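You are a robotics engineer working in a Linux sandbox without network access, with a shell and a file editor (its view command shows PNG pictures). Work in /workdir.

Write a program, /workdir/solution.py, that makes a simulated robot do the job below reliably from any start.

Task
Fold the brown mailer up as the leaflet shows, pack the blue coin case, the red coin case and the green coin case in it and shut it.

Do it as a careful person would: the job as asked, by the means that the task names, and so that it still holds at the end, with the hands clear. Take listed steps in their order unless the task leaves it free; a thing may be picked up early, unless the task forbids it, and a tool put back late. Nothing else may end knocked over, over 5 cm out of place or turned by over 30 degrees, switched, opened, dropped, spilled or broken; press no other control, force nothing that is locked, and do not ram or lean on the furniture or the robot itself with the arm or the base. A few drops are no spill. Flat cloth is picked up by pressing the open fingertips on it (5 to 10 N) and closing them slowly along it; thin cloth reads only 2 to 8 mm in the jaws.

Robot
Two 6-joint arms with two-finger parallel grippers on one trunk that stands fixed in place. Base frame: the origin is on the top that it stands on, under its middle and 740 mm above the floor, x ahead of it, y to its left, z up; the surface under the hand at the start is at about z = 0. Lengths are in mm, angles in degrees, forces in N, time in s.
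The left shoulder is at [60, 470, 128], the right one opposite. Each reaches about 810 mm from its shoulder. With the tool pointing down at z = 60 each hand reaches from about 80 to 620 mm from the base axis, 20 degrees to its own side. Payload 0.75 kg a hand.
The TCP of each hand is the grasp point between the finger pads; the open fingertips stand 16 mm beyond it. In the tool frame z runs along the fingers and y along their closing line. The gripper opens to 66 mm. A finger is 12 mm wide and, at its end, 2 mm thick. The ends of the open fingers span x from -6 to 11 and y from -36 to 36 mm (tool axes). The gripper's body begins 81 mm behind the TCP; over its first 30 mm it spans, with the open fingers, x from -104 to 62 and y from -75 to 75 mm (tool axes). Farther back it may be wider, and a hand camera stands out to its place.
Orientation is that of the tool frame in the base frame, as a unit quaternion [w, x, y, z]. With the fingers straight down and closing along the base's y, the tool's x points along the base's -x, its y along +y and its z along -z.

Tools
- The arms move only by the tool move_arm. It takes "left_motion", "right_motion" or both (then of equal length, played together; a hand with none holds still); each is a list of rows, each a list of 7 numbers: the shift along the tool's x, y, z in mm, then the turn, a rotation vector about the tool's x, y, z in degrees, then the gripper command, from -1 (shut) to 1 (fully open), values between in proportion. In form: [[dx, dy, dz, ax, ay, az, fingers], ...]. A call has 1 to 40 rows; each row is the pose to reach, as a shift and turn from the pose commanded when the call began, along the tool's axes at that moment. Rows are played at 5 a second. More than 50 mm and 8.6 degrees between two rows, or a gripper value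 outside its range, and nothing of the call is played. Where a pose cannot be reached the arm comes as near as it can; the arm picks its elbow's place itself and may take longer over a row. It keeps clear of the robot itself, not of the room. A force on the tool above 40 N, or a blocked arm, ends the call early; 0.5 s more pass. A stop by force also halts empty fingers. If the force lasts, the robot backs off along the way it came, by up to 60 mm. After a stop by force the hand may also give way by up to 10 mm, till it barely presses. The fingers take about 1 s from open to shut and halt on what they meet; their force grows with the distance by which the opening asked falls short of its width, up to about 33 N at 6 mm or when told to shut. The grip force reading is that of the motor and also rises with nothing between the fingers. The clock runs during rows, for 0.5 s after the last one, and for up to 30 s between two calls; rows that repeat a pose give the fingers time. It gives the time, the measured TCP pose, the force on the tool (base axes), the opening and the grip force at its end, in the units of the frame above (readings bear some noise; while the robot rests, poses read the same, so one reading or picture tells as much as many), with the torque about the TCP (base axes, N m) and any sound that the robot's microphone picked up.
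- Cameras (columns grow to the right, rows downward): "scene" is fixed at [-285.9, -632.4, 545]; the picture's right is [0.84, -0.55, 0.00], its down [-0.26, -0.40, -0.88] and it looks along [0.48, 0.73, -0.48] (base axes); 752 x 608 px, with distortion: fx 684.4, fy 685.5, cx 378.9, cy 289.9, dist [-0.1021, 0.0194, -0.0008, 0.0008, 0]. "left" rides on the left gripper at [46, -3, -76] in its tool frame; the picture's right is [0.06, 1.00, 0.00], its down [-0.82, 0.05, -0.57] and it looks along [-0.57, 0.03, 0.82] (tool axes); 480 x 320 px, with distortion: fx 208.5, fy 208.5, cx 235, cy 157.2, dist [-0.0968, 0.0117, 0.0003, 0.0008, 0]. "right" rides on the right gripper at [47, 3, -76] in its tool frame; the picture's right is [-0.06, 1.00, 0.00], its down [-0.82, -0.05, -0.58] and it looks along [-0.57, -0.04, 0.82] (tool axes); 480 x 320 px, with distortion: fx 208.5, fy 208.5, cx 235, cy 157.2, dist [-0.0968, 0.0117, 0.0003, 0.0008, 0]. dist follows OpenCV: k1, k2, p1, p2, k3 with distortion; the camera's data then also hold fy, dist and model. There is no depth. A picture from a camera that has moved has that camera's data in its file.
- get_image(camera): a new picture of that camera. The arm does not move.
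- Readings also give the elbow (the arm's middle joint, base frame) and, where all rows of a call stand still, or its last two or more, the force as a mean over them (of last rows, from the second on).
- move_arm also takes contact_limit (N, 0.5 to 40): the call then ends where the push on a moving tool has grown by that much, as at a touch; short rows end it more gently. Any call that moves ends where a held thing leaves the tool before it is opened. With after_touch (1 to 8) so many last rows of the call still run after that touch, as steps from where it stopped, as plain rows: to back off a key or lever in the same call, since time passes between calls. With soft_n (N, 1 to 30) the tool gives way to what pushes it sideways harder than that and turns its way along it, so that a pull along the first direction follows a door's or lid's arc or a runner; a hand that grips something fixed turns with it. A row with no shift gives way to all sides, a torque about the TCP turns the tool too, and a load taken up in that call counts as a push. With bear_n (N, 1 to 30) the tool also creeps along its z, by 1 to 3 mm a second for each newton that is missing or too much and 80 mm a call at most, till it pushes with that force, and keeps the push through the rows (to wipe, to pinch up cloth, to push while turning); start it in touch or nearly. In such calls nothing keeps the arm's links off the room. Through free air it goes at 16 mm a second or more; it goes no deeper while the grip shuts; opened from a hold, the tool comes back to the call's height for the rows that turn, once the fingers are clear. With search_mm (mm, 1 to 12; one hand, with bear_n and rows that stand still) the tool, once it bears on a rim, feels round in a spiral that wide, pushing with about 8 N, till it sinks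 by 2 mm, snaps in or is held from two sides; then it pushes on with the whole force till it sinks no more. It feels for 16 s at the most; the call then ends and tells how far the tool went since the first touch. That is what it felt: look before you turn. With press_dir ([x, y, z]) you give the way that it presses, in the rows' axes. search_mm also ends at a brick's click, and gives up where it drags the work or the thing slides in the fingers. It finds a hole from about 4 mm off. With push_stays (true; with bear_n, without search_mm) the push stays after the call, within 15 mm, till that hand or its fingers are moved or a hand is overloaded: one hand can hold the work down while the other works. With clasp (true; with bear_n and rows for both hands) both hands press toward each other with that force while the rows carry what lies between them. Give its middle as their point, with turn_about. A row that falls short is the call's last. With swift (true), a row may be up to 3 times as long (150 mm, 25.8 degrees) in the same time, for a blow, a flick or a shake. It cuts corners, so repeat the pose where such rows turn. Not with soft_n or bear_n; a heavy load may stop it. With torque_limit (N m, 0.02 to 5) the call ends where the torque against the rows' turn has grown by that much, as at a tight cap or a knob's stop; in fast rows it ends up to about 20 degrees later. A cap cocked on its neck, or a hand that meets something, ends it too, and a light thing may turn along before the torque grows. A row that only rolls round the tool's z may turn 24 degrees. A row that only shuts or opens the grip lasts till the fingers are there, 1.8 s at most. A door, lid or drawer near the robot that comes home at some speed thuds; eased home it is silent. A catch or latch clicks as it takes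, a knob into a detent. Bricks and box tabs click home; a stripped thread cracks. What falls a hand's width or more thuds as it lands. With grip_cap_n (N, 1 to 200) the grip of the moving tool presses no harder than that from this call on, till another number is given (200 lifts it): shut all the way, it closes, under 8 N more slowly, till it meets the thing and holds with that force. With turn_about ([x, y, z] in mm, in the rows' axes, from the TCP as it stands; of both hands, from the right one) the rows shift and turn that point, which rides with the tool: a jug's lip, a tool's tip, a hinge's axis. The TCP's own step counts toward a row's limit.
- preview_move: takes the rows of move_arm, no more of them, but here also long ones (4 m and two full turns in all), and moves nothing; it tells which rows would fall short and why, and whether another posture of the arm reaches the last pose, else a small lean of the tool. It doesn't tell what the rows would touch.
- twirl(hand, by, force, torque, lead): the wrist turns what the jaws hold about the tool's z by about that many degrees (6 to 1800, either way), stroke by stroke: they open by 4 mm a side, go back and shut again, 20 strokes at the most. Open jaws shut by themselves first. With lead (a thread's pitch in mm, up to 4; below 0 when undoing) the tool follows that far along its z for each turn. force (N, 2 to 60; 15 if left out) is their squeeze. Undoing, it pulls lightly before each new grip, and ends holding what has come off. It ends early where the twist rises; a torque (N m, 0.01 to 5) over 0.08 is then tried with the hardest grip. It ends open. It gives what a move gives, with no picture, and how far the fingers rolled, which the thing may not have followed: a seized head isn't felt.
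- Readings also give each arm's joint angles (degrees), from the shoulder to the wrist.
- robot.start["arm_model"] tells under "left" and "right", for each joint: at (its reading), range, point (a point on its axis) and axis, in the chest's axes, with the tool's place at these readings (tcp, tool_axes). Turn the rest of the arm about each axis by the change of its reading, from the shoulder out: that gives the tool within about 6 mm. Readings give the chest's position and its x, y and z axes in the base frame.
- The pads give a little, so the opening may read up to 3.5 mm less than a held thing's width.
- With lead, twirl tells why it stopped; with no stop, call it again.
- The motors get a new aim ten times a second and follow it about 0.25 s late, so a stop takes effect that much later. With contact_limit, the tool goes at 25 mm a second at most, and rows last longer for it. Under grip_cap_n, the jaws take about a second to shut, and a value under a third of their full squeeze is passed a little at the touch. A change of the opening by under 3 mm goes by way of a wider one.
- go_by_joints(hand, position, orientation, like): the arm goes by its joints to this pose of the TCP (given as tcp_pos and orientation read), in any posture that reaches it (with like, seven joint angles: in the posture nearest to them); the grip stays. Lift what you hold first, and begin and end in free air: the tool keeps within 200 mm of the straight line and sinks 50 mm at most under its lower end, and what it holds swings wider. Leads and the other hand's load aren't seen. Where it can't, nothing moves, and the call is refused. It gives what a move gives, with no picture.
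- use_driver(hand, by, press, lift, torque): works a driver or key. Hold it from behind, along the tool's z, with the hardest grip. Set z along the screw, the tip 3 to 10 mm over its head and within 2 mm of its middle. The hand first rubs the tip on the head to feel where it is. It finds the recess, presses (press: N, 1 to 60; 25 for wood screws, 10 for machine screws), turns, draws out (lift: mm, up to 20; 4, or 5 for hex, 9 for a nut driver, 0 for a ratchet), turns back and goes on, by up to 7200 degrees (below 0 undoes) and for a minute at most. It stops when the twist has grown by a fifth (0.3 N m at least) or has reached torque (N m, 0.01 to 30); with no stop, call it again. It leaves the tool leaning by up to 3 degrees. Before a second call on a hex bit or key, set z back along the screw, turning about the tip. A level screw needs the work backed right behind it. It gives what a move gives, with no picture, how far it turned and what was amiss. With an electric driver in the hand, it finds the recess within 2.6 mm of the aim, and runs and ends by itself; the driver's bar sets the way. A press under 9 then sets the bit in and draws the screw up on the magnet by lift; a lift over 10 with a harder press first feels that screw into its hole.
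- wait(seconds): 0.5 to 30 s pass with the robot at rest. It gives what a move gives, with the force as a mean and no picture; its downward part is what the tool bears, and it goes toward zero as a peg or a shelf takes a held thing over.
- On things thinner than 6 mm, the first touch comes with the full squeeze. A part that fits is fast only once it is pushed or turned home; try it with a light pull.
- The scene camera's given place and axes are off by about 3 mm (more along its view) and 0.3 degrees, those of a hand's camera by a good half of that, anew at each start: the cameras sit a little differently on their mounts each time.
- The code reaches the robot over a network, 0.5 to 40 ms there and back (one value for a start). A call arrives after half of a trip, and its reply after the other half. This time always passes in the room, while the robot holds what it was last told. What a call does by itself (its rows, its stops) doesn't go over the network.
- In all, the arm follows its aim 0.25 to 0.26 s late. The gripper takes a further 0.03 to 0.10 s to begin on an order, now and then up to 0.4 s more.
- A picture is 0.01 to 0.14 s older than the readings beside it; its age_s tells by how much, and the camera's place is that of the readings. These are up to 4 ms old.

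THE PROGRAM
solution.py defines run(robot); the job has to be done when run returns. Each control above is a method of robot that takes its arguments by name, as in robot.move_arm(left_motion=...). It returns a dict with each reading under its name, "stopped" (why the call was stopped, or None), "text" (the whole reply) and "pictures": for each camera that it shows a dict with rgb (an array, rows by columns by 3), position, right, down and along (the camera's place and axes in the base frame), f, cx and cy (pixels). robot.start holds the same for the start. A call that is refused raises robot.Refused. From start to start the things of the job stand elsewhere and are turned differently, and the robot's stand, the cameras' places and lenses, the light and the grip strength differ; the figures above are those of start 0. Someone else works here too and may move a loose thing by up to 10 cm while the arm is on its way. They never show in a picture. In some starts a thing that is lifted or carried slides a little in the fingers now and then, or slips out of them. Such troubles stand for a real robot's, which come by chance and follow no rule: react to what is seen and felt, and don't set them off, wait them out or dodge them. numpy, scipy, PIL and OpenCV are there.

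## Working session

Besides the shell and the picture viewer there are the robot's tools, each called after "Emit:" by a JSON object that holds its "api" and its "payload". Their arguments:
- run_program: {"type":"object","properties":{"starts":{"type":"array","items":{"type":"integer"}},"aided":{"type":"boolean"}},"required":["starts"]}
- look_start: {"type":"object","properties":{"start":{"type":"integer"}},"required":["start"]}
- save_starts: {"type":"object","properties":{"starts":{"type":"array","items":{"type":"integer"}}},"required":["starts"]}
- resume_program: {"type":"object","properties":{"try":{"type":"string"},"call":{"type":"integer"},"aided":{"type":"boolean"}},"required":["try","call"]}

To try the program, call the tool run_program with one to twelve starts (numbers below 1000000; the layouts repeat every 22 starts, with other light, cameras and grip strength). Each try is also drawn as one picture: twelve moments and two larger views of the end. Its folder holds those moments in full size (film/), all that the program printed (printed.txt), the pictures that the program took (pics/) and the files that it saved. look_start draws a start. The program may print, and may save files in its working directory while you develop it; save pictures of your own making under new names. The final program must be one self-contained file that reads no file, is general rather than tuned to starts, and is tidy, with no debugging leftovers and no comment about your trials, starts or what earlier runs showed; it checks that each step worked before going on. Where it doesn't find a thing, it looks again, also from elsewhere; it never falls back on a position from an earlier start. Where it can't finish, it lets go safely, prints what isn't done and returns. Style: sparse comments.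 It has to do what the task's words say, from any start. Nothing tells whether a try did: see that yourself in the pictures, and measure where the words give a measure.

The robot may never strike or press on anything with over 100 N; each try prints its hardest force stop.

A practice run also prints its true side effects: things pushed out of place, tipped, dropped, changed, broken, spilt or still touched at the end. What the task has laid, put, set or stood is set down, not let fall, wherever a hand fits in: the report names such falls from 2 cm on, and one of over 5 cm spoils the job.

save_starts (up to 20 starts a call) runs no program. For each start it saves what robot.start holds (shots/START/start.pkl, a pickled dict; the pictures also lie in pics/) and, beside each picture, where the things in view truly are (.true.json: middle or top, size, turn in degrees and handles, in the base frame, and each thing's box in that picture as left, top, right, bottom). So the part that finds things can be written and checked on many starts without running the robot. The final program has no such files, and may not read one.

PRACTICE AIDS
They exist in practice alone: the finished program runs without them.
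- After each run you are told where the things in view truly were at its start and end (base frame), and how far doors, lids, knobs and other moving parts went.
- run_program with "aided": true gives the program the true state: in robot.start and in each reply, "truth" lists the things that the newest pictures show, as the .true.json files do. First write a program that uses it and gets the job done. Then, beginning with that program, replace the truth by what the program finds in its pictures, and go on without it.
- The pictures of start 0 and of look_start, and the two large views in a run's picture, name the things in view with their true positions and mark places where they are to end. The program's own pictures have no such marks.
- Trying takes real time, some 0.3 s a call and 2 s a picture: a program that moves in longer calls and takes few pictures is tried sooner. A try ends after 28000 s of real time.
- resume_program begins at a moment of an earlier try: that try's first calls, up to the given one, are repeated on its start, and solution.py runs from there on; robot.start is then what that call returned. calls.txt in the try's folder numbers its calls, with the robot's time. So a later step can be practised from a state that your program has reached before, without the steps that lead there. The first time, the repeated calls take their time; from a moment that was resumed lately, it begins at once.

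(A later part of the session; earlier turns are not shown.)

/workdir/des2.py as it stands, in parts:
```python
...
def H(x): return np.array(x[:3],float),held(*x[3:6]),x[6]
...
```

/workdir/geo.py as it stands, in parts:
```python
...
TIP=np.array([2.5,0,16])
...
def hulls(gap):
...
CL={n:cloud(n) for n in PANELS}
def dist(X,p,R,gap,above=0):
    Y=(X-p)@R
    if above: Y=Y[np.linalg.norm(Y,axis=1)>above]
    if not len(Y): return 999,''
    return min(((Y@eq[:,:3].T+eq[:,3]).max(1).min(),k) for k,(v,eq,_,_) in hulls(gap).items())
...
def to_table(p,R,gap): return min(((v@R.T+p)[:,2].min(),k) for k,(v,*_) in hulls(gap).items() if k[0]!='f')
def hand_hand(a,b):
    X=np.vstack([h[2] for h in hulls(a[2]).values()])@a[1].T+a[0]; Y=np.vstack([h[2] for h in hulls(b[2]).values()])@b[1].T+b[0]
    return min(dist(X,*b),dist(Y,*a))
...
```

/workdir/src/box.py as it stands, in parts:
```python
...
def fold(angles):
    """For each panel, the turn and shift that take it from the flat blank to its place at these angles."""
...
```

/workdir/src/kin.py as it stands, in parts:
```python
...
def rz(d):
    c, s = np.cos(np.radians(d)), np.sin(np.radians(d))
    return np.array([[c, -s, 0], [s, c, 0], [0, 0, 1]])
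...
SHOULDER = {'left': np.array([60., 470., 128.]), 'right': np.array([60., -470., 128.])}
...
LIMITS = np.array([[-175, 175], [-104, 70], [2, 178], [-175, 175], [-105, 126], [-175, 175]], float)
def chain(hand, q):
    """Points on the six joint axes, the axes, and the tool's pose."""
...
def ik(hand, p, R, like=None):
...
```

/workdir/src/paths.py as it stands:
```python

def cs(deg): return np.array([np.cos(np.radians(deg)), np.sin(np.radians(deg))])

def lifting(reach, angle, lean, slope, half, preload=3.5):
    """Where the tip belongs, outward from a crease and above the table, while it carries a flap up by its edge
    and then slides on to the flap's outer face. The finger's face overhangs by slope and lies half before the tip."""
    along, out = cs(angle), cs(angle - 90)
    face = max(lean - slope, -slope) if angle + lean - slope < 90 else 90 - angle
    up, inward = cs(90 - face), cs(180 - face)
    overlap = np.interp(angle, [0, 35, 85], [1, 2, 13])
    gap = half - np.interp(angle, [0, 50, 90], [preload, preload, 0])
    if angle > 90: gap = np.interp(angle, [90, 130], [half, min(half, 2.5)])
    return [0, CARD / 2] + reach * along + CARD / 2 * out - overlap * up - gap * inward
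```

View /workdir/start0/pics/000_scene.png

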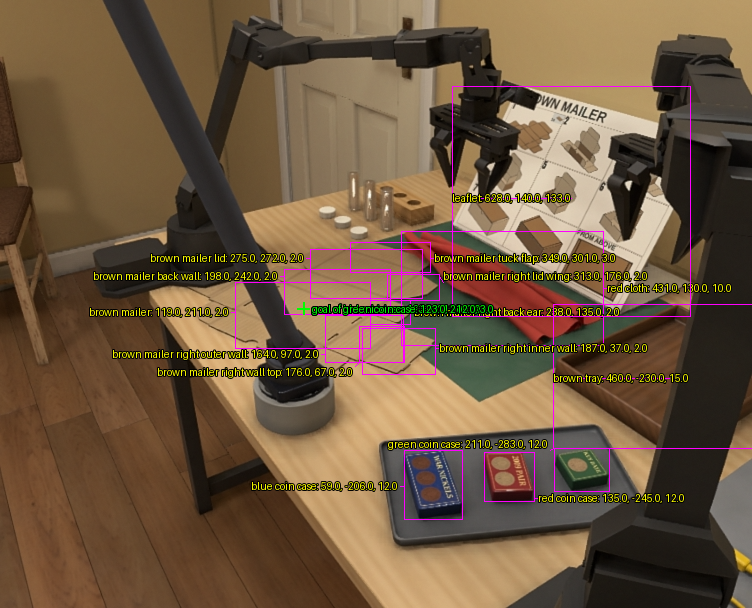

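```bash
cd /workdir && ls start0/pics pics runs/012_start7 runs/012_start7/pics | head -80; cat src/e5.py; cat src/arm_old.py | head -150
```

```text
pics:

runs/012_start7:
calls.txt
film
film.png
log.pkl
notes.txt
pics
printed.txt
solution.py

runs/012_start7/pics:
000_left.json
000_left.png
000_right.json
000_right.png
000_scene.json
000_scene.png
029_right.json
029_right.png
032_right.json
032_right.png
035_right.json
035_right.png
039_right.json
039_right.png
043_right.json
043_right.png
046_right.json
046_right.png
049_right.json
049_right.png
052_right.json
052_right.png
055_right.json
055_right.png
058_right.json
058_right.png
061_right.json
061_right.png
064_right.json
064_right.png
069_right.json
069_right.png
072_right.json
072_right.png
075_right.json
075_right.png
078_right.json
078_right.png
079_scene.json
079_scene.png

start0/pics:
000_left.json
000_left.png
000_right.json
000_right.png
000_scene.json
000_scene.png
def main(robot):
    rig=Rig(robot); L,R=rig.left,rig.right; say=robot.say
    L.shift=np.array([0,0,-2.]); R.shift=np.array([2,0,-3.])
    L.swing([200,260,170],DOWN); R.swing([250,-100,150],DOWN)
    B=rz(5.3);c0=np.array([127,150.3,0]); W=lambda u,v,z:B@[u,v,z]+c0
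    loc=lambda A:B.T@(A.tip[0]-c0)
    def zero(A,z,f=8):
        z0=A.touch(f)-z; A.shift[2]-=z0; A.aim=(A.aim[0]-[0,0,z0],A.aim[1]); say('touch',A.hand,z0,A.aim[0],A.force)
    def st(cam,tag):
        s=robot.state((cam,),tag)
        if 'brown mailer' in s: c0[:2]=s['brown mailer']['centre'][:2]
        return s
    L.go(W(0,80,60),B@rz(-90)@DOWN,grip=1); L.go(W(0,80,8)); zero(L,3,14)
    Rr=B@DOWN
    R.go(W(0,-218,60),Rr,grip=-1)
    for pre in (5,8):
        R.go(W(0,-218,6)); R.settle(); zero(R,0,8); zz=R.aim[0][2]
        R.go(W(0,-210+pre,zz-1),step=3); say(loc(R),R.force)
        for a,b in((3,57),):
            R.follow([(W(0,-154-(56-pre)*np.cos(np.radians(t))+t*.03,-2+54*np.sin(np.radians(t))-(0 if t<40 else (t-40)*.25)),Rr) for t in np.arange(a,b+1,3)])
            say(b,loc(R),R.force); s=st('right',f'{b}')
        R.go(W(0,-225,45)); s=st('right','released')
        if s.get('right inner wall',{}).get('now',0)>8: break
    else: return
    def arc(th,r,off=0):
        t=np.radians(th); return W(0,-156-r*np.cos(t)-off*np.sin(t),4+r*np.sin(t)-off*np.cos(t))
    R.go(W(0,-220,8))
    for th,hold in((100,0),(100,10),(125,0),(150,0),(170,0),(170,10)):
        R.follow([(arc(t,40,4+max(0,110-t)*.1),Rr) for t in np.arange(30,th+1e-3,(th-30)/12)]); say(th,loc(R),R.force)
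        if hold: robot.wait(seconds=hold)
        st('right',f'at {th}')
        R.follow([(arc(t,44,9),Rr) for t in np.arange(th,40,-10)])
        R.go(W(0,-220,25))
        st('right',f'released from {th}')
    robot.wait(seconds=10); st('right','10 s')
    robot.wait(seconds=30); robot.state(('right','scene'),'40 s')

HANDS = ('left', 'right')
FRICTION = np.array([.18, 1.0, .5, .14, .18, .17])
SAG = np.array([[0, 0, 0, 0], [-1.01, -.9, .09, -.69], [0, -.42, -.16, 0], [0, 0, -.93, -.27], [0, 0, -.3, -.16], [0, 0, 0, .86]])

class Stuck(Exception):
    pass

def levers(hand, q):
    pts, axes, p, R = chain(hand, q)
    links = np.array([pts[2] - pts[1], pts[3] - pts[2], p - pts[3], R[:, 0] * 100])
    return axes @ np.cross(links, [0, 0, -1]).T / 300

def between(a, b, step, turn, ease=False):
    d, w = b[0] - a[0], rvec(a[1].T @ b[1])
    n = max(1, int(np.ceil(max(np.linalg.norm(d) / step, np.linalg.norm(w) / turn))))
    f = np.arange(1, n + 1) / n
    if ease and n > 2:
        f = (1 - np.cos(np.pi * np.arange(1, int(n * 1.5) + 1) / int(n * 1.5))) / 2
    return [(a[0] + d * k, a[1] @ vec2R(w * k)) for k in f]

class Arm:
    """Poses are those of the point between the fingertips; soft joints are led ahead of their aim."""
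    TIP = np.array([2.5, 0, 16])

    def __init__(self, rig, hand):
        self.rig, self.hand = rig, hand
        self.shift = np.zeros(3)
        self.offset = np.zeros(6)
        self.grip = 1.
        self.lean, self.bias = np.zeros(6), np.zeros(6)
        self.cmd = self.read_tcp()
        self.q_aim = self.q
        self.aim = self.tip

    def read_tcp(self):
        r = self.rig.last
        return np.array(r[self.hand + '_tcp_pos']), q2R(r[self.hand + '_orientation'])

    @property
    def q(self):
        q = joints(self.rig.last, self.hand)
        fine = ik(self.hand, *self.read_tcp(), q)
        return q if fine is None or np.abs(fine - q).max() > 1.5 else fine

    @property
    def tip(self):
        p, R = fk(self.hand, self.q + self.offset)
        return p + R @ self.TIP + self.shift, R

    @property
    def gap(self): return self.rig.last[self.hand + '_finger_gap']

    def solve(self, pose, like=None):
        q = ik(self.hand, pose[0] - pose[1] @ self.TIP - self.shift, pose[1], self.q_aim if like is None else like)
        if q is None or (q < LIMITS[:, 0] + 2).any() or (q > LIMITS[:, 1] - 2).any():
            raise Stuck(f'the {self.hand} arm cannot reach {np.round(pose[0])}')
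        return q - self.offset

    def led(self, q):
        return fk(self.hand, q + (SAG * levers(self.hand, q)).sum(1) + FRICTION * self.lean + self.bias)

    def commands(self, poses):
        qs, like = [], self.q_aim
        for pose in poses:
            like = self.solve(pose, like)
            qs.append(like)
        out = []
        for q, pose in zip(qs, poses):
            self.lean = np.clip(self.lean + (q - self.q_aim) / .15, -1, 1)
            self.bias = self.bias * np.exp(-np.abs(q - self.q_aim).max() / 25)
            self.q_aim, self.aim = q, pose[:2]
            if len(pose) > 2: self.grip = pose[2]
            out.append((*self.led(q), self.grip))
        return out

    def correction(self):
        err = self.q_aim - self.q
        for j in np.flatnonzero(np.abs(err) > .05):
            if np.sign(err[j]) * self.lean[j] > .6:
                self.bias[j] += err[j] * .9
            else:
                self.lean[j] = np.sign(err[j]) * .65
        return [(*self.led(self.q_aim), self.grip)]

    @property
    def miss(self): return self.tip[0] - self.aim[0]

    def go(self, p, R=None, grip=None, step=24, turn=5, **kw):
        poses = between(self.aim, (np.array(p, float), self.aim[1] if R is None else R), step, turn, True)
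        if grip is not None: self.grip = grip
        return self.rig.play({self: poses}, **kw)

    def follow(self, poses, step=10, turn=4, **kw):
        return self.rig.play({self: self.dense(poses, step, turn)}, **kw)

    def dense(self, poses, step, turn):
        out, a = [], self.aim
        for b in poses:
            b = (np.array(b[0], float), *b[1:])
            out += [(*c, *b[2:]) for c in between(a, b, step, turn)]
            a = b
        return out

    def settle(self, within=1., tries=4):
        for _ in range(tries):
            if np.linalg.norm(self.miss) < within: break
            self.rig.send({self: self.correction()})

    @property
    def force(self): return np.array(self.rig.last[self.hand + '_ft_force'])

    def touch(self, force=9., reach=36, step=1.5):
        """Sinks until the tips bear on something; gives the height at which they do."""
        for _ in range(int(reach / step)):
            self.follow([(self.aim[0] - [0, 0, step], self.aim[1])])
            if self.force[2] > force:
                return self.tip[0][2]
        raise Stuck(f'the {self.hand} hand found nothing to touch')

    def jaws(self, grip, rows=2, **kw):
        self.grip = grip
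        return self.rig.send({self: [(*self.cmd, grip)] * rows}, **kw)

    def swing(self, p, R, like=None):
        q = self.solve((np.array(p, float), R), like)
        self.lean, self.bias = np.sign(q - self.q_aim), np.zeros(6)
        pc, Rc = self.led(q)
        self.rig.last = self.rig.robot.go_by_joints(hand=self.hand, position=pc.tolist(), orientation=R2q(Rc),
                                                    like=np.insert(q, 2, 0).tolist())
        self.cmd, self.q_aim, self.aim = (pc, Rc), q, (np.array(p, float), R)

class Rig:
    def __init__(self, robot):
        self.robot, self.last = robot, robot.start
        self.left, self.right = Arm(self, 'left'), Arm(self, 'right')

    def play(self, paths, **kw):
        return self.send({arm: arm.commands(poses) for arm, poses in paths.items()}, **kw)

    def send(self, cmds, **kw):
        cmds = {arm: self.even(arm, c) for arm, c in cmds.items()}
        n = max(map(len, cmds.values()))
        heard = ''
        for i in range(0, n, 40):
            args = {}
            for arm, c in cmds.items():
                part = (c + [c[-1]] * (n - len(c)))[i:i + 40]
                p0, R0 = arm.cmd
                args[arm.hand + '_motion'] = [[*map(float, R0.T @ (p - p0)), *map(float, rvec(R0.T @ R)), float(g)] for p, R, g in part]
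```

```bash
cd /workdir && cut -c1-220 runs/012_start7/notes.txt | tail -32; echo; cut -c1-220 runs/013_start7/notes.txt; head -5 runs/013_start7/calls.txt; tail -3 runs/013_start7/calls.txt; cat an3.py
```

```text
touch left -0.7893965905114069 [119.6 230.    2.8] [-2.5  2.  15.2]
touch right -1.0101464994576865 [147.1 -66.8  -5. ] [0.  1.2 9.1]
[   2.5 -211.     0. ] [ -2.7 -21.7  10. ]
57 [   2.7 -181.    49.7] [ -2.1 -15.2   9.3]
[25] 57 t=None [128.0, 150.0, 2.0] -85.0 0 {'Rinner wall': 58.7, 'Rwall top': 4.6}
[27] released t=None [128.0, 150.0, 2.0] -85.0 0 {'Rinner wall': 26.0, 'Rwall top': 0.8}
100 [   1.1 -154.1   49.2] [ -2.  -11.1   0.1]
[30] at 100 t=None [128.0, 150.0, 2.0] -85.0 0 {'Rinner wall': 82.1, 'Router wall': 3.6, 'Rwall top': 11.6}
[33] released from 100 t=None [128.0, 150.0, 2.0] -85.0 0 {'Rinner wall': 39.4, 'Rwall top': 1.3}
100 [  -0.1 -154.    47.9] [ -1.4 -11.5  -0.2]
[36] at 100 t=None [128.0, 150.0, 2.0] -85.0 0 {'Rinner wall': 85.5, 'Router wall': 6.5, 'Rwall top': 10.0}
[39] released from 100 t=None [128.0, 150.0, 2.0] -85.0 0 {'Rinner wall': 49.0, 'Rwall top': 1.4}
125 [  -0.6 -137.4   43.5] [ -2.  -10.5  -0.2]
[41] at 125 t=None [128.0, 150.0, 2.0] -85.0 0 {'Rinner wall': 101.9, 'Router wall': 8.1, 'Rwall top': 9.5}
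[44] released from 125 t=None [128.0, 150.0, 2.0] -85.0 0 {'Rinner wall': 52.9}
150 [   0.9 -124.5   31.8] [ -1.3 -12.4   1.4]
[46] at 150 t=None [128.0, 150.0, 2.0] -85.0 0 {'Rinner wall': 128.6, 'Rwall top': 9.6}
[49] released from 150 t=None [128.0, 150.0, 2.0] -85.0 0 {'Rinner wall': 55.2}
170 [   1.2 -116.    19.7] [ -1.6 -10.6   1.5]
[51] at 170 t=None [128.0, 150.0, 2.0] -85.0 0 {'Rinner wall': 150.0, 'Rwall top': 8.5}
[54] released from 170 t=None [128.0, 150.0, 2.0] -85.0 0 {'Rinner wall': 76.5, 'Rwall top': 1.4}
170 [   0.4 -115.7   20.9] [ -0.8 -10.1   1.7]
[57] at 170 t=None [128.0, 150.0, 2.0] -85.0 0 {'Rinner wall': 152.3, 'Rwall top': 7.0}
[60] released from 170 t=None [128.0, 150.0, 2.0] -85.0 0 {'Rinner wall': 90.8, 'Rwall top': 1.5}
[62] 10 s t=None [128.0, 150.0, 2.0] -85.0 0 {'Rinner wall': 90.8, 'Rwall top': 1.4}
[65] 40 s t=None [128.0, 150.0, 2.0] -85.0 0 {'Rinner wall': 90.7, 'Rwall top': 1.4}

[2] held 40 t=None [128.0, 150.0, 2.0] -85.0 0 {'Rinner wall': 154.9, 'Rwall top': 7.4}
[5] released t=None [128.0, 150.0, 2.0] -85.0 0 {'Rinner wall': 93.0, 'Rwall top': 1.5}
[8] held 30 more t=None [128.0, 150.0, 2.0] -85.0 0 {'Rinner wall': 155.0, 'Rwall top': 6.2}
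[11] released t=None [128.0, 150.0, 2.0] -85.0 0 {'Rinner wall': 93.0, 'Rwall top': 1.5}
[14] holder up t=None [128.0, 152.0, 2.0] -85.0 0 {'Rinner wall': 93.0, 'Rwall top': 1.4}
[19] push -158 t=None [128.0, 152.0, 2.0] -85.0 0 {'Rinner wall': 93.0, 'Rwall top': 1.4}
[21] push -150 t=None [128.0, 153.0, 2.0] -85.0 0 {'Rinner wall': 96.2, 'Rwall top': 1.4}
[23] push -142 t=None [129.0, 157.0, 2.0] -86.0 0 {'Rinner wall': 100.3, 'Rwall top': 1.5}
[25] push -134 t=None [129.0, 162.0, 2.0] -86.0 0 {'Rinner wall': 102.4, 'Rwall top': 1.6}
[27] push -126 t=None [130.0, 165.0, 2.0] -87.0 0 {'Rinner wall': 107.5, 'Rwall top': 1.8}
[29] push -110 t=None [132.0, 178.0, 2.0] -89.0 0 {'Rinner wall': 110.6, 'Router wall': 0.8, 'Rwall top': 2.2}
1 2.3 s go_by_joints
2 3.4 s go_by_joints
3 9.0 s move_arm
4 10.3 s move_arm
5 11.0 s move_arm
83 175.1 s get_image
84 176.8 s move_arm
85 176.8 s get_image
import pickle,sys
exec(open('src/kin.py').read());exec(open('src/cam.py').read())
from scipy.optimize import least_squares
from scipy.ndimage import map_coordinates, gaussian_filter1d
np.set_printoptions(precision=2,suppress=True,linewidth=170)
def flat_model():
    S=[]
    for u,w in((-55.5,85),(55.5,85),(113.4,78),(221.1,72)): S.append(((u,-w),(u,w),'c',3))
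    for s in(1,-1):
        for v,a,b in((93.4,-13,13),(154.7,-48,48),(89.8,60,108),(89.8,-60,-108),(82,122,208)): S.append(((a,v*s),(b,v*s),'c',3))
        for a,b in OUT: S.append(((a[0],a[1]*s),(b[0],b[1]*s),'e',2))
    return S
OUT=[((165,131.3),(195,131.3)),((200,125),(214,88)),((160,130),(146,120)),((144,118.5),(130,108.5)),((128,106),(120,96)),((62,140.5),(92,140.5)),((95,138.5),(108.5,118)),((109.5,114),(111,93)),((-62,140),(-92,140)),((-96,137),(-107.5,116)),((-112,15),(-112,85)),((226,76.5),(250,76.5)),((-12,208),(12,208)),((52.3,165),(50.6,205)),((-52.3,165),(-50.6,205))]
def samples(S,step=5):
    P=[];T=[];K=[]
    for a,b,k,z in S:
        a=np.r_[a,z];b=np.r_[b,z];L=np.linalg.norm(b-a);n=max(2,int(L/step))
        for t in(np.arange(n)+.5)/n: P.append(a+(b-a)*t);T.append((b-a)/L);K.append(k=='c')
    return np.array(P),np.array(T),np.array(K)
def fit(cam,P,T,K,p,C,ranges=(14,9,6,4,3,3),prior=(8,4)):
    L=np.log(cam.rgb.astype(np.float32)+8)
    dark=cv2.dilate((cam.rgb.max(2)<75).astype(np.uint8),np.ones((9,9)))
    x=np.zeros(6); N=np.cross(T,[0,0,1])
    pose=lambda x:(p+x[:3],vec2R(x[3:])@C)
    for rg in ranges:
        off=np.arange(-rg-5,rg+5.01,.5)
        G=P[:,None,None]+N[:,None,None]*off[None,:,None,None]+T[:,None,None]*np.array([-3,-1.5,0,1.5,3])[None,None,:,None]
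        uv=cam.project(G,*pose(x))
        ok=(uv[...,0]>1)&(uv[...,0]<cam.w-2)&(uv[...,1]>1)&(uv[...,1]<cam.h-2)
        u=uv.reshape(len(P),-1,2).astype(np.float32)
        I=cv2.remap(L,u[...,0],u[...,1],cv2.INTER_LINEAR).reshape(*uv.shape[:3],3).mean(2)
        ok&=cv2.remap(dark,u[...,0],u[...,1],cv2.INTER_NEAREST).reshape(uv.shape[:3])==0
        ok=ok.all((1,2))
        val=gaussian_filter1d(I.mean(2),4,axis=1,order=2)*16
        edge=np.linalg.norm(gaussian_filter1d(I,2,axis=1,order=1),axis=2)*2
        resp=np.where(K[:,None],val,edge*.5)[:,10:-10]; o=off[10:-10]
        j=np.argmax(resp*np.exp(-.5*(o/rg)**2),1); r=resp[np.arange(len(P)),j]
        ok&=(r>.006)&(j>0)&(j<len(o)-1)
        tgt=cam.project(P+N*o[j][:,None],*pose(x))[ok]
        def res(x):
            a=cam.project(P[ok],*pose(x));b=cam.project(P[ok]+T[ok],*pose(x))-a
            b/=np.linalg.norm(b,axis=1,keepdims=True)+1e-9
            d=tgt-a
            return np.r_[d[:,0]*b[:,1]-d[:,1]*b[:,0],x[:3]/prior[0],x[3:]/prior[1]]
        x=least_squares(res,x,loss='cauchy',f_scale=max(.7,rg/5)).x
    e=res(x)[:-6]
    return x,pose(x),(ok.sum(),(abs(e)<1).sum())
def fit_log(path,B,c0):
    log=pickle.load(open(path,'rb'))
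    P,T,K=samples(flat_model())
    out=[]
    for kind,h,c,r in log:
        if kind=='go': last=r
        if kind!='pic': continue
        cam=Cam(r['pictures'][h])
        best=None
        for dz in(0,-8,-16):
            x,pose,n=fit(cam,P@B.T+c0,T@B.T,K,cam.p+[0,0,dz],cam.C); x[2]+=dz
            if best is None or n[1]>best[2][1]: best=x,pose,n
        out.append((h,last,cam,*best))
    return out
if __name__=='__main__':
    B=rz(5.3);c0=np.array([127,150.3,0])
    out=fit_log('runs/004_start7/log.pkl',B,c0)
    U,V=np.meshgrid(np.arange(290,-130,-.3),np.arange(240,-240,-.3),indexing='ij')
    acc=np.zeros((*U.shape,3));W=np.zeros(U.shape)+1e-9
    for h,r,cam,x,pose,n in out:
        tcp=np.array(r[h+'_tcp_pos']); t2=pose[0]+vec2R(x[3:])@(tcp-cam.p)
        print(h[0],tcp,int(r[h+'_finger_gap']),'dtcp',t2-tcp,'drot',x[3:],'tool',q2R(r[h+'_orientation']).T@x[3:],int(n[0]),int(n[1]),joints(r,h).round(0))
        if n[1]<.75*n[0] or n[1]<50 or h!='left': continue
        X=np.stack([U,V,0*U+3],-1)@B.T+c0
        uv=cam.project(X,*pose).astype(np.float32)
        im=cv2.remap(cam.rgb,uv[...,0],uv[...,1],cv2.INTER_LINEAR)
        m=cv2.erode((cam.rgb.max(2)>85).astype(np.uint8),np.ones((5,5)))
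        d=X-pose[0]; w=cv2.remap(m,uv[...,0],uv[...,1],cv2.INTER_NEAREST)*(100/np.linalg.norm(d,axis=2))**6
        acc+=im*w[...,None];W+=w
    im=(acc/W[...,None]).clip(0,255).astype(np.uint8)
    cv2.imwrite('v/mosaic.png',im[...,::-1])
    for u in range(-120,290,20):
        cv2.putText(im,str(u),(0,int((290-u)/.3)),0,.5,(0,0,255))
        for v in range(-220,240,20): cv2.circle(im,(int(round((240-v)/.3)),int(round((290-u)/.3))),1,(0,0,255),-1)
    for v in range(-220,240,20): cv2.putText(im,str(v),(int((240-v)/.3),1390),0,.5,(0,0,255))
    cv2.imwrite('v/a.png',im[...,::-1])
```

View /workdir/runs/013_start7/film.png

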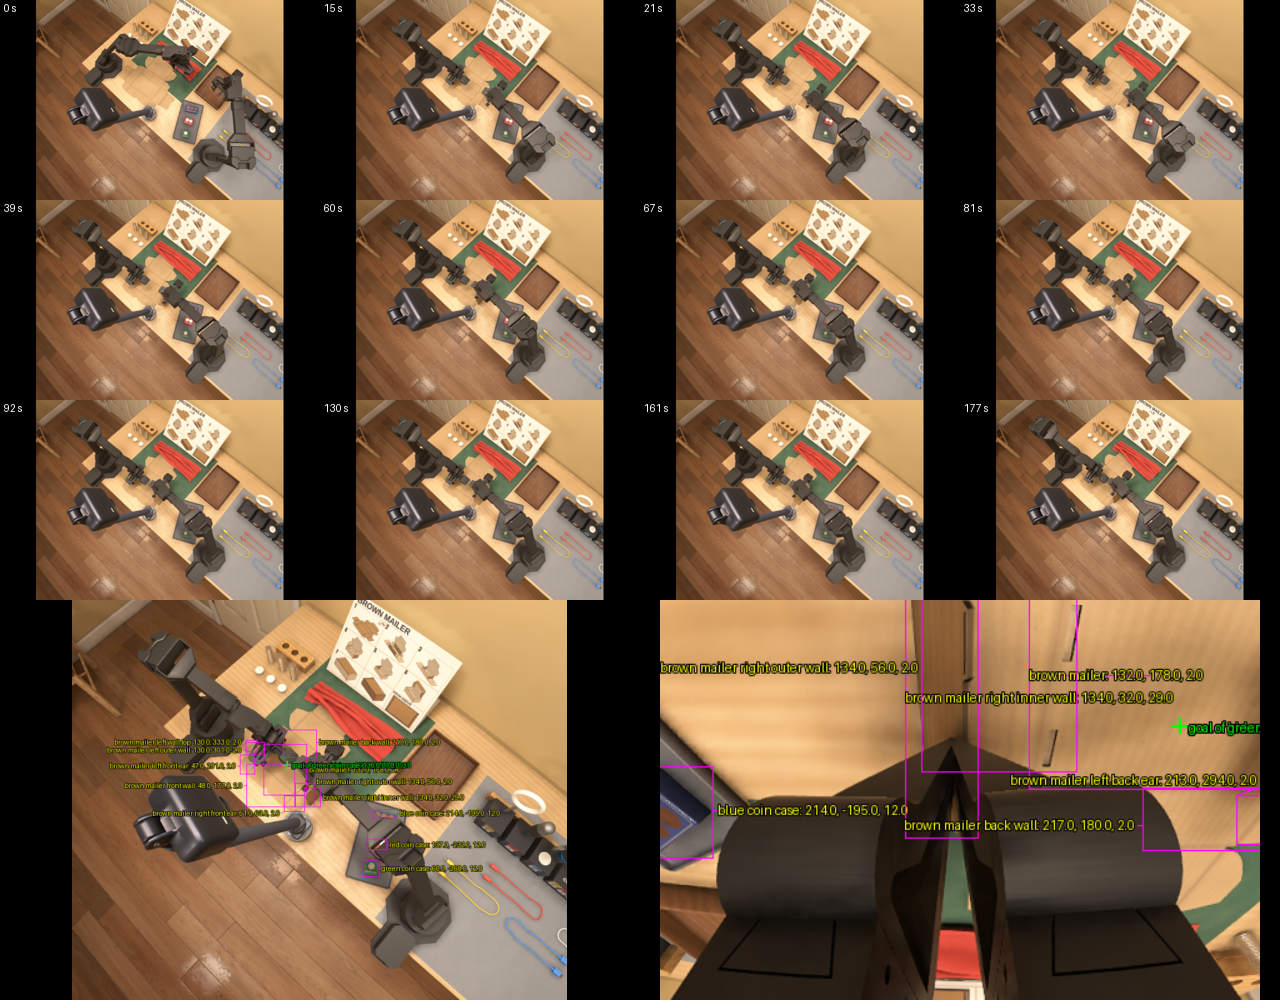

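```bash
cd /workdir && cat > des3.py <<'EOF'
from geo import *
exec(open('src/paths.py').read())
from des2 import H, sheet
def nm(n): return n if isinstance(n,str) else n[0]+'RL'[n[1]>0]
def seg(a,b,n=14): return a+(b-a)*np.linspace(0,1,n)[:,None]
def arm_world(hand,x,c,yaw):
    p,R,g=H(x); B=rz(yaw); p=B@p+[*c,0]; R=B@R
    q=ik(hand,p-R@TIP,R)
    if q is None: return None
    pts=chain(hand,q)[0]
    return dict(p=p,R=R,g=g,q=q,links=np.vstack([seg(pts[1],pts[2]),seg(pts[2],pts[3])]),D=np.linalg.norm(pts[3]-SHOULDER[hand]),rad=np.linalg.norm((pts[3]-SHOULDER[hand])[:2]),
        pts=np.vstack([h[2] for h in hulls(g).values()])@R.T+p)
def clear(A,hands,c,yaw,touch={},F=None):
    F=F or fold(A); o={}; W={}
    for h,x in hands.items():
        w=W[h]=arm_world(h,x,c,yaw); k=h[0].upper()
        if w is None: o[k+':reach']=-50; continue
        o[k+':reach']=(604-w['D'])*1.0; o[k+':near']=(w['rad']-135)*.6
        o[k+':lim']=min((w['q']-LIMITS[:,0]).min(),(LIMITS[:,1]-w['q']).min())*2
        P=w['pts']; r=np.hypot(P[:,0],P[:,1])
        o[k+':pole']=min((r-np.where(P[:,2]<70,52,23)).min(),np.hypot(*w['links'][:,:2].T).min()-23-32)
        for hh,S in SHOULDER.items():
            r=np.hypot(*(P[:,:2]-S[:2]).T); o[k+':base'+hh[0]]=(r-np.where(P[:,2]<40,100,65))[P[:,2]<200].min()
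        o[k+':table']=to_table(*H(x))[0]
        p,R,g=H(x)
        for n,(Q,t) in F.items():
            X=CL[n]@Q.T+t
            if X[:,2].max()<4: continue
            d,part=dist(X,p,R,g,above=touch.get((h,n),0))
            if (h,n) in touch and part.startswith('f'): d+=10
            if d<60: o[f'{k}:{nm(n)}/{part}']=d-1.5
    if len(W)==2 and all(W.values()):
        d,k=hand_hand(H(hands['left']),H(hands['right'])); o['hands/'+k]=d
        a,b=W['left'],W['right']
        o['links']=min(dist(a['links'],b['p'],b['R'],b['g'])[0]-32,dist(b['links'],a['p'],a['R'],a['g'])[0]-32,np.linalg.norm(a['links'][:,None]-b['links'],axis=2).min()-64)
    return o
def show(tag,o,n=5,lim=40): print(tag,' '.join(f'{k}={v:.0f}' for k,v in sorted(o.items(),key=lambda t:t[1])[:n] if v<lim))
def optimise(make,x0,sig,c,yaw,it=150,cap=30,seed=0,lo=None,hi=None):
    rng=np.random.default_rng(seed); x0=np.array(x0,float); sig=np.array(sig,float)
    def sc(x):
        v=np.array([min(v,cap) for A,hands,touch in make(x) for v in clear(A,hands,c,yaw,touch).values()])
        return -np.log(np.exp(-v[v<cap]/5).sum()+1e-9)*5-.3*(((x-x0)/(sig+1e-9))**2).mean()
    x=x0; b=sc(x)
    for i in range(it):
        y=x+sig*rng.normal(size=len(x))*(rng.random(len(x))<.45)*(1-.75*i/it)
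        if lo is not None: y=np.clip(y,lo,hi)
        s=sc(y)
        if s>b: x,b=y,s
    print('best',x.round(),round(b,1))
    for A,hands,touch in make(x): show('  '+str({nm(k):round(v) for k,v in A.items()}),clear(A,hands,c,yaw,touch))
    return x
EOF
cat > d1.py <<'EOF'
from des3 import *
import time;t=time.time()
def front(x):
    hu,hv,hc,hlu,hlv,l1,l2,lv2=x
    hold=[hu,hv,3,hc,hlu,hlv,0]; out=[]
    for th in (0,90,150):
        l=np.interp(th,[0,45,150],[10,l1,l2]); a,z=lifting(56.5,th,l,10,5.5)
        out.append(({'front':th},{'left':[-55.5-a,-22,z,0,-l,np.interp(th,[40,150],[0,lv2]),0],'right':hold},{('left','front'):25}))
    return out
optimise(front,[40,-30,-180,10,-28,25,25,15],[8,8,40,8,6,5,8,8],(68,215),5,80,lo=[10,-40,-270,-30,-40,15,15,0],hi=[46,0,30,30,-15,30,35,30])
def tuck(x):
    hu,hv,hc,hlu,hlv,l1,l2,lv2=x
    hold=[hu,hv,3,hc,hlu,hlv,0]; out=[]
    for th in (0,50,105):
        l=np.interp(th,[0,45,105],[10,l1,l2]); a,z=lifting(50,th,l,10,5.5)
        out.append(({'front':90,'tuck':th},{'left':[221.1+a,hv+10,z,180,l,np.interp(th,[0,100],[0,lv2]),0],'right':hold},{('left','tuck'):25}))
    return out
for c0 in (-180,-90,0):
    optimise(tuck,[130,-45,c0,-10,-28,25,25,10],[8,8,30,8,6,5,8,8],(68,215),5,60,lo=[122,-55,-270,-30,-40,15,15,0],hi=[200,0,30,30,-15,30,35,30])
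print(time.time()-t)
EOF
python3 d1.py
```

```text
best [  40.  -29. -168.   13.  -31.   30.   31.   18.] 22.3
  {'front': 0} R:table=33 R:lim=35 R:reach=37
  {'front': 90} L:front/f1=26 R:table=33 R:lim=35 R:reach=37
  {'front': 150} L:front/f-1=26 hands/cam=31 R:front earR/cam=33 R:table=33 R:front/f1=35
best [ 129.  -55. -237.  -10.  -29.   21.   33.   17.] 19.7
  {'front': 90, 'tuck': 0} R:table=32 hands/cam=34
  {'front': 90, 'tuck': 50} L:tuck/f1=26 R:table=32
  {'front': 90, 'tuck': 105} L:tuck/f1=22 R:table=32
best [130. -55. -94. -11. -38.  28.  32.   0.] 23.8
  {'front': 90, 'tuck': 0} R:table=32 hands/rail=38
  {'front': 90, 'tuck': 50} L:tuck/f1=29 R:table=32
  {'front': 90, 'tuck': 105} L:tuck/f1=27 hands/cam=31 R:table=32
best [131. -42.   8. -10. -30.  25.  34.   0.] 23.3
  {'front': 90, 'tuck': 0} R:table=33 R:lim=39
  {'front': 90, 'tuck': 50} L:tuck/f1=28 R:table=33 R:lim=39
  {'front': 90, 'tuck': 105} L:tuck/f1=26 R:table=33 R:lim=39
2.1949126720428467
```

```bash
cd /workdir && cat > d2.py <<'EOF'
from des3 import *
def lid(x):
    hu,hv,hc,hlu,hlv,l1,l2,lv2,cam=x
    hold=[hu,hv,3,hc,hlu,hlv,0]; out=[]
    for th in (0,40,70,90,105,120,135,150):
        A={'front':90,'tuck':95,'back':th}; R,t=fold(A)['tuck']; p=R@[256,-45,-4]+t
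        out.append((A,{'left':[*p,cam,np.interp(th,[0,150],[l1,l2]),lv2,0],'right':hold},{('left','tuck'):25}))
    return out
for c in ((68,215),(110,235)):
  for c0 in (-180,-90):
    optimise(lid,[-18,-145,c0,0,-30,30,-20,10,180],[8,5,25,8,6,5,8,8,20],c,5,150,lo=[-40,-149,-270,-30,-45,15,-40,-20,-30],hi=[20,-100,30,30,0,45,35,30,260])
EOF
python3 d2.py
```

```text
best [ -12. -149. -179.   18.  -37.   23.   -6.    8.  186.] -4.5
  {'front': 90, 'tuck': 95, 'back': 0} R:pole=15 R:table=16 L:tuck/f1=20 R:front earR/f-1=36
  {'front': 90, 'tuck': 95, 'back': 40} R:pole=15 R:table=16 R:wingR/big=16 L:tuck/f1=24 L:lid/f-1=27
  {'front': 90, 'tuck': 95, 'back': 70} R:pole=15 R:table=16 R:wingR/big=18 L:tuck/f1=24 L:lid/f1=29
  {'front': 90, 'tuck': 95, 'back': 90} R:wingR/rail=6 R:pole=15 R:table=16 L:tuck/f-1=24 L:lid/f-1=26
  {'front': 90, 'tuck': 95, 'back': 105} R:wingR/rail=9 R:pole=15 R:table=16 R:back earR/g1=22 L:lid/f-1=22
  {'front': 90, 'tuck': 95, 'back': 120} R:wingR/rail=14 R:pole=15 R:table=16 R:back earR/f1=17 L:lid/f-1=17
  {'front': 90, 'tuck': 95, 'back': 135} L:lid/f-1=11 R:back earR/f1=14 R:pole=15 R:table=16 L:tuck/f1=17
  {'front': 90, 'tuck': 95, 'back': 150} L:lid/f-1=5 L:tuck/f1=14 R:back earR/f1=14 R:pole=15 R:table=16
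best [   7. -149.  -62.   23.  -43.   28.  -19.   10.  187.] -1.9
  {'front': 90, 'tuck': 95, 'back': 0} R:table=18 L:tuck/f1=20 R:pole=22
  {'front': 90, 'tuck': 95, 'back': 40} R:table=18 R:pole=22 L:tuck/f1=24 L:lid/f-1=26 L:wingR/f1=33
  {'front': 90, 'tuck': 95, 'back': 70} R:wingR/rail=16 R:table=18 R:pole=22 L:tuck/f1=24 L:lid/f1=28
  {'front': 90, 'tuck': 95, 'back': 90} R:wingR/big=8 R:table=18 R:pole=22 L:tuck/f-1=24 R:back earR/g-1=25
  {'front': 90, 'tuck': 95, 'back': 105} R:table=18 R:back earR/f-1=20 R:pole=22 L:tuck/f-1=24 L:lid/f-1=24
  {'front': 90, 'tuck': 95, 'back': 120} R:back earR/f-1=15 R:table=18 L:lid/f-1=21 L:tuck/f-1=22 R:pole=22
  {'front': 90, 'tuck': 95, 'back': 135} R:back earR/f-1=11 L:lid/f-1=16 R:table=18 L:tuck/f1=20 R:pole=22
  {'front': 90, 'tuck': 95, 'back': 150} R:back earR/f-1=8 L:lid/f-1=11 R:table=18 L:tuck/f1=18 R:pole=22
best [ -10. -149. -168.   11.  -42.   29.  -18.    7.  183.] 1.9
  {'front': 90, 'tuck': 95, 'back': 0} R:table=20 L:tuck/f1=21 R:pole=27 R:front earR/f1=33
  {'front': 90, 'tuck': 95, 'back': 40} R:table=20 L:tuck/f1=24 R:pole=27 L:lid/f-1=27 R:front earR/f1=33
  {'front': 90, 'tuck': 95, 'back': 70} R:wingR/big=14 R:table=20 L:tuck/f1=24 R:pole=27 L:lid/f-1=29
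  {'front': 90, 'tuck': 95, 'back': 90} R:table=20 R:wingR/rail=21 L:tuck/f1=24 R:pole=27 L:lid/f-1=28
  {'front': 90, 'tuck': 95, 'back': 105} R:wingR/rail=14 R:table=20 L:tuck/f1=23 L:lid/f-1=25 R:pole=27
  {'front': 90, 'tuck': 95, 'back': 120} R:table=20 R:wingR/rail=20 L:tuck/f1=21 L:lid/f-1=21 R:pole=27
  {'front': 90, 'tuck': 95, 'back': 135} L:lid/f-1=17 L:tuck/f1=19 R:table=20 R:back earR/f1=22 R:pole=27
  {'front': 90, 'tuck': 95, 'back': 150} L:lid/f-1=12 L:tuck/f1=17 R:back earR/f1=19 R:table=20 R:pole=27
best [ -16. -149.  -90.   -1.  -30.   29.  -22.   18.  188.] -4.6
  {'front': 90, 'tuck': 95, 'back': 0} R:pole=14 L:tuck/f1=18 R:front earR/f1=22
  {'front': 90, 'tuck': 95, 'back': 40} R:pole=14 L:tuck/f1=22 R:front earR/f1=22 L:lid/f-1=25 L:wingR/f1=35
  {'front': 90, 'tuck': 95, 'back': 70} R:pole=14 R:front earR/f1=22 L:tuck/f1=24 L:lid/f1=29 R:wingR/rail=31
  {'front': 90, 'tuck': 95, 'back': 90} R:wingR/big=10 R:pole=14 R:lid/big=18 R:front earR/f1=22 L:tuck/f-1=24
  {'front': 90, 'tuck': 95, 'back': 105} R:wingR/big=-1 R:pole=14 R:lid/big=17 R:front earR/f1=22 R:tuck/big=23
  {'front': 90, 'tuck': 95, 'back': 120} R:wingR/big=11 R:pole=14 R:lid/big=18 R:tuck/big=21 L:lid/f-1=21
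  {'front': 90, 'tuck': 95, 'back': 135} R:pole=14 L:lid/f-1=17 L:tuck/f-1=20 R:wingR/rail=21 R:front earR/f1=22
  {'front': 90, 'tuck': 95, 'back': 150} L:lid/f-1=13 R:pole=14 L:tuck/f-1=18 R:wingR/g-1=20 R:front earR/f1=22
```

```bash
cd /workdir && cat > d3.py <<'EOF'
from des3 import *
import sys
UP={'front':90,'back':88,'tuck':57}
def earpose(kind,s,th,r,z,cam,lu,lv,A,off=5):
    R,t=fold(A)[kind,s]; u=(55.5+z)*(1 if kind[0]=='b' else -1)
    p=R@[u,s*(89.8+r),1.5-off]+t
    return [*p,cam,lu,lv,0]
def mk(kind,s,hand,hold,extra={}):
    def f(x):
        out=[]
        for th in (0,30,60,90,120,150):
            A={**UP,**extra,(kind,s):th}
            k=[np.interp(th,[0,75,150],x[i:i+3]) for i in (0,3,6)]
            out.append((A,{hand:earpose(kind,s,th,x[9],x[10],*k,A),**hold},{(hand,(kind,s)):22}))
        return out
    return f
hold={'left':[0,40,3,0,-12,10,50]}
lo=[-270]*3+[-60]*6+[34,15]; hi=[50]*3+[60]*6+[43,36]
for c in ((215,240),):
  for c0 in (-90,0,-180):
    print('back ear',c0)
    optimise(mk('back ear',-1,'right',hold),[c0,c0,c0,30,0,-30,-45,-55,-25,38,25],[20]*3+[10]*6+[3,5],c,5,250,cap=20,lo=lo,hi=hi)
  for c0 in (-90,0,-180):
    print('front ear',c0)
    optimise(mk('front ear',-1,'right',hold,{('back ear',-1):90}),[c0,c0,c0,-15,0,10,-40,-40,-25,38,25],[20]*3+[10]*6+[3,5],c,5,250,cap=20,lo=lo,hi=hi)
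EOF
python3 d3.py | cut -c1-200
```

```text
back ear -90
best [ -93. -112.  -55.   18.  -24.  -37.  -48.  -48.  -28.   36.   36.] -6.7
  {'front': 90, 'back': 88, 'tuck': 57, 'back earR': 0} L:front/g-1=9 L:front earL/g-1=9 L:wingL/cam=14 L:lid/cam=14 R:wingR/f1=20
  {'front': 90, 'back': 88, 'tuck': 57, 'back earR': 30} L:front/g-1=9 L:front earL/g-1=9 L:wingL/cam=14 L:lid/cam=14 R:wingR/f-1=21
  {'front': 90, 'back': 88, 'tuck': 57, 'back earR': 60} L:front/g-1=9 L:front earL/g-1=9 L:wingL/cam=14 L:lid/cam=14 R:wingR/f-1=21
  {'front': 90, 'back': 88, 'tuck': 57, 'back earR': 90} L:front/g-1=9 L:front earL/g-1=9 L:wingL/cam=14 L:lid/cam=14 R:back earR/f-1=20
  {'front': 90, 'back': 88, 'tuck': 57, 'back earR': 120} L:front/g-1=9 L:front earL/g-1=9 R:wingR/rail=14 L:wingL/cam=14 L:lid/cam=14
  {'front': 90, 'back': 88, 'tuck': 57, 'back earR': 150} R:front earR/rail=7 L:front/g-1=9 L:front earL/g-1=9 hands/big=9 R:back/f1=12
back ear 0
best [ 24. -22.  14.  12. -15. -32. -53. -58. -29.  39.  32.] -5.9
  {'front': 90, 'back': 88, 'tuck': 57, 'back earR': 0} L:front/g-1=9 L:front earL/g-1=9 L:wingL/cam=14 L:lid/cam=14 R:table=24
  {'front': 90, 'back': 88, 'tuck': 57, 'back earR': 30} L:front/g-1=9 L:front earL/g-1=9 L:wingL/cam=14 L:lid/cam=14 R:lim=22
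  {'front': 90, 'back': 88, 'tuck': 57, 'back earR': 60} L:front/g-1=9 L:front earL/g-1=9 L:wingL/cam=14 L:lid/cam=14 R:table=21
  {'front': 90, 'back': 88, 'tuck': 57, 'back earR': 90} L:front/g-1=9 L:front earL/g-1=9 L:wingL/cam=14 L:lid/cam=14 R:back earR/f-1=23
  {'front': 90, 'back': 88, 'tuck': 57, 'back earR': 120} L:front/g-1=9 L:front earL/g-1=9 L:wingL/cam=14 L:lid/cam=14 R:wingR/cam=15
  {'front': 90, 'back': 88, 'tuck': 57, 'back earR': 150} L:front/g-1=9 L:front earL/g-1=9 R:wingR/cam=12 R:back/f-1=14 L:wingL/cam=14
back ear -180
best [-168. -204. -201.   29.   -9.  -36.  -44.  -60.  -26.   35.   36.] -6.5
  {'front': 90, 'back': 88, 'tuck': 57, 'back earR': 0} L:front/g-1=9 L:front earL/g-1=9 L:wingL/cam=14 L:lid/cam=14 R:wingR/g1=23
  {'front': 90, 'back': 88, 'tuck': 57, 'back earR': 30} L:front/g-1=9 L:front earL/g-1=9 L:wingL/cam=14 L:lid/cam=14 R:wingR/rail=19
  {'front': 90, 'back': 88, 'tuck': 57, 'back earR': 60} L:front/g-1=9 L:front earL/g-1=9 L:wingL/cam=14 L:lid/cam=14 R:wingR/rail=21
  {'front': 90, 'back': 88, 'tuck': 57, 'back earR': 90} L:front/g-1=9 L:front earL/g-1=9 R:wingR/rail=14 L:wingL/cam=14 L:lid/cam=14
  {'front': 90, 'back': 88, 'tuck': 57, 'back earR': 120} L:front/g-1=9 L:front earL/g-1=9 L:wingL/cam=14 L:lid/cam=14 R:wingR/big=16
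  {'front': 90, 'back': 88, 'tuck': 57, 'back earR': 150} L:front/g-1=9 R:front earR/rail=9 L:front earL/g-1=9 R:tuck/big=10 R:front/cam=11
front ear -90
best [-93. -83. -83. -16.  -9.   4. -37. -56. -60.  34.  35.] -6.7
  {'front': 90, 'back': 88, 'tuck': 57, 'back earR': 90, 'front earR': 0} L:front/g-1=9 L:front earL/g-1=9 L:wingL/cam=14 L:lid/cam=14 R:front earR/f-1=23
  {'front': 90, 'back': 88, 'tuck': 57, 'back earR': 90, 'front earR': 30} L:front/g-1=9 L:front earL/g-1=9 L:wingL/cam=14 L:lid/cam=14 R:front/f-1=22
  {'front': 90, 'back': 88, 'tuck': 57, 'back earR': 90, 'front earR': 60} L:front/g-1=9 L:front earL/g-1=9 L:wingL/cam=14 L:lid/cam=14 R:front/f1=21
  {'front': 90, 'back': 88, 'tuck': 57, 'back earR': 90, 'front earR': 90} L:front/g-1=9 L:front earL/g-1=9 L:wingL/cam=14 L:lid/cam=14 R:back earR/f1=20
  {'front': 90, 'back': 88, 'tuck': 57, 'back earR': 90, 'front earR': 120} L:front/g-1=9 L:front earL/g-1=9 R:wingR/rail=12 L:wingL/cam=14 L:lid/cam=14
  {'front': 90, 'back': 88, 'tuck': 57, 'back earR': 90, 'front earR': 150} R:front/f1=6 L:front/g-1=9 L:front earL/g-1=9 R:front earR/f1=11 R:wingR/rail=13
front ear 0
best [  6.  -4.  12.  -5.  -3.   7. -36. -48. -30.  35.  36.] -6.1
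  {'front': 90, 'back': 88, 'tuck': 57, 'back earR': 90, 'front earR': 0} L:front/g-1=9 L:front earL/g-1=9 L:wingL/cam=14 L:lid/cam=14 R:front/f1=24
  {'front': 90, 'back': 88, 'tuck': 57, 'back earR': 90, 'front earR': 30} L:front/g-1=9 L:front earL/g-1=9 L:wingL/cam=14 L:lid/cam=14 R:front/f1=22
  {'front': 90, 'back': 88, 'tuck': 57, 'back earR': 90, 'front earR': 60} L:front/g-1=9 L:front earL/g-1=9 L:wingL/cam=14 L:lid/cam=14 R:front earR/f-1=22
  {'front': 90, 'back': 88, 'tuck': 57, 'back earR': 90, 'front earR': 90} L:front/g-1=9 L:front earL/g-1=9 L:wingL/cam=14 L:lid/cam=14 R:front earR/f-1=18
  {'front': 90, 'back': 88, 'tuck': 57, 'back earR': 90, 'front earR': 120} L:front/g-1=9 L:front earL/g-1=9 R:front earR/f-1=13 L:wingL/cam=14 L:lid/cam=14
  {'front': 90, 'back': 88, 'tuck': 57, 'back earR': 90, 'front earR': 150} R:front/f-1=9 L:front/g-1=9 L:front earL/g-1=9 R:front earR/f-1=10 L:wingL/cam=14
front ear -180
best [-171. -210. -264.  -20.  -17.    1.  -41.  -50.  -39.   35.   36.] -7.3
  {'front': 90, 'back': 88, 'tuck': 57, 'back earR': 90, 'front earR': 0} L:front/g-1=9 L:front earL/g-1=9 L:wingL/cam=14 L:lid/cam=14 R:front/f-1=24
  {'front': 90, 'back': 88, 'tuck': 57, 'back earR': 90, 'front earR': 30} L:front/g-1=9 L:front earL/g-1=9 L:wingL/cam=14 L:lid/cam=14 R:front/f-1=19
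  {'front': 90, 'back': 88, 'tuck': 57, 'back earR': 90, 'front earR': 60} L:front/g-1=9 L:front earL/g-1=9 L:wingL/cam=14 L:lid/cam=14 R:front earR/f1=22
  {'front': 90, 'back': 88, 'tuck': 57, 'back earR': 90, 'front earR': 90} L:front/g-1=9 L:front earL/g-1=9 L:wingL/cam=14 L:lid/cam=14 R:back earR/f-1=16
  {'front': 90, 'back': 88, 'tuck': 57, 'back earR': 90, 'front earR': 120} L:front/g-1=9 R:wingR/rail=9 L:front earL/g-1=9 R:front/f-1=9 R:back earR/f1=14
  {'front': 90, 'back': 88, 'tuck': 57, 'back earR': 90, 'front earR': 150} R:front/f-1=7 L:front/g-1=9 L:front earL/g-1=9 R:front earR/f-1=10 R:wingR/rail=12
```

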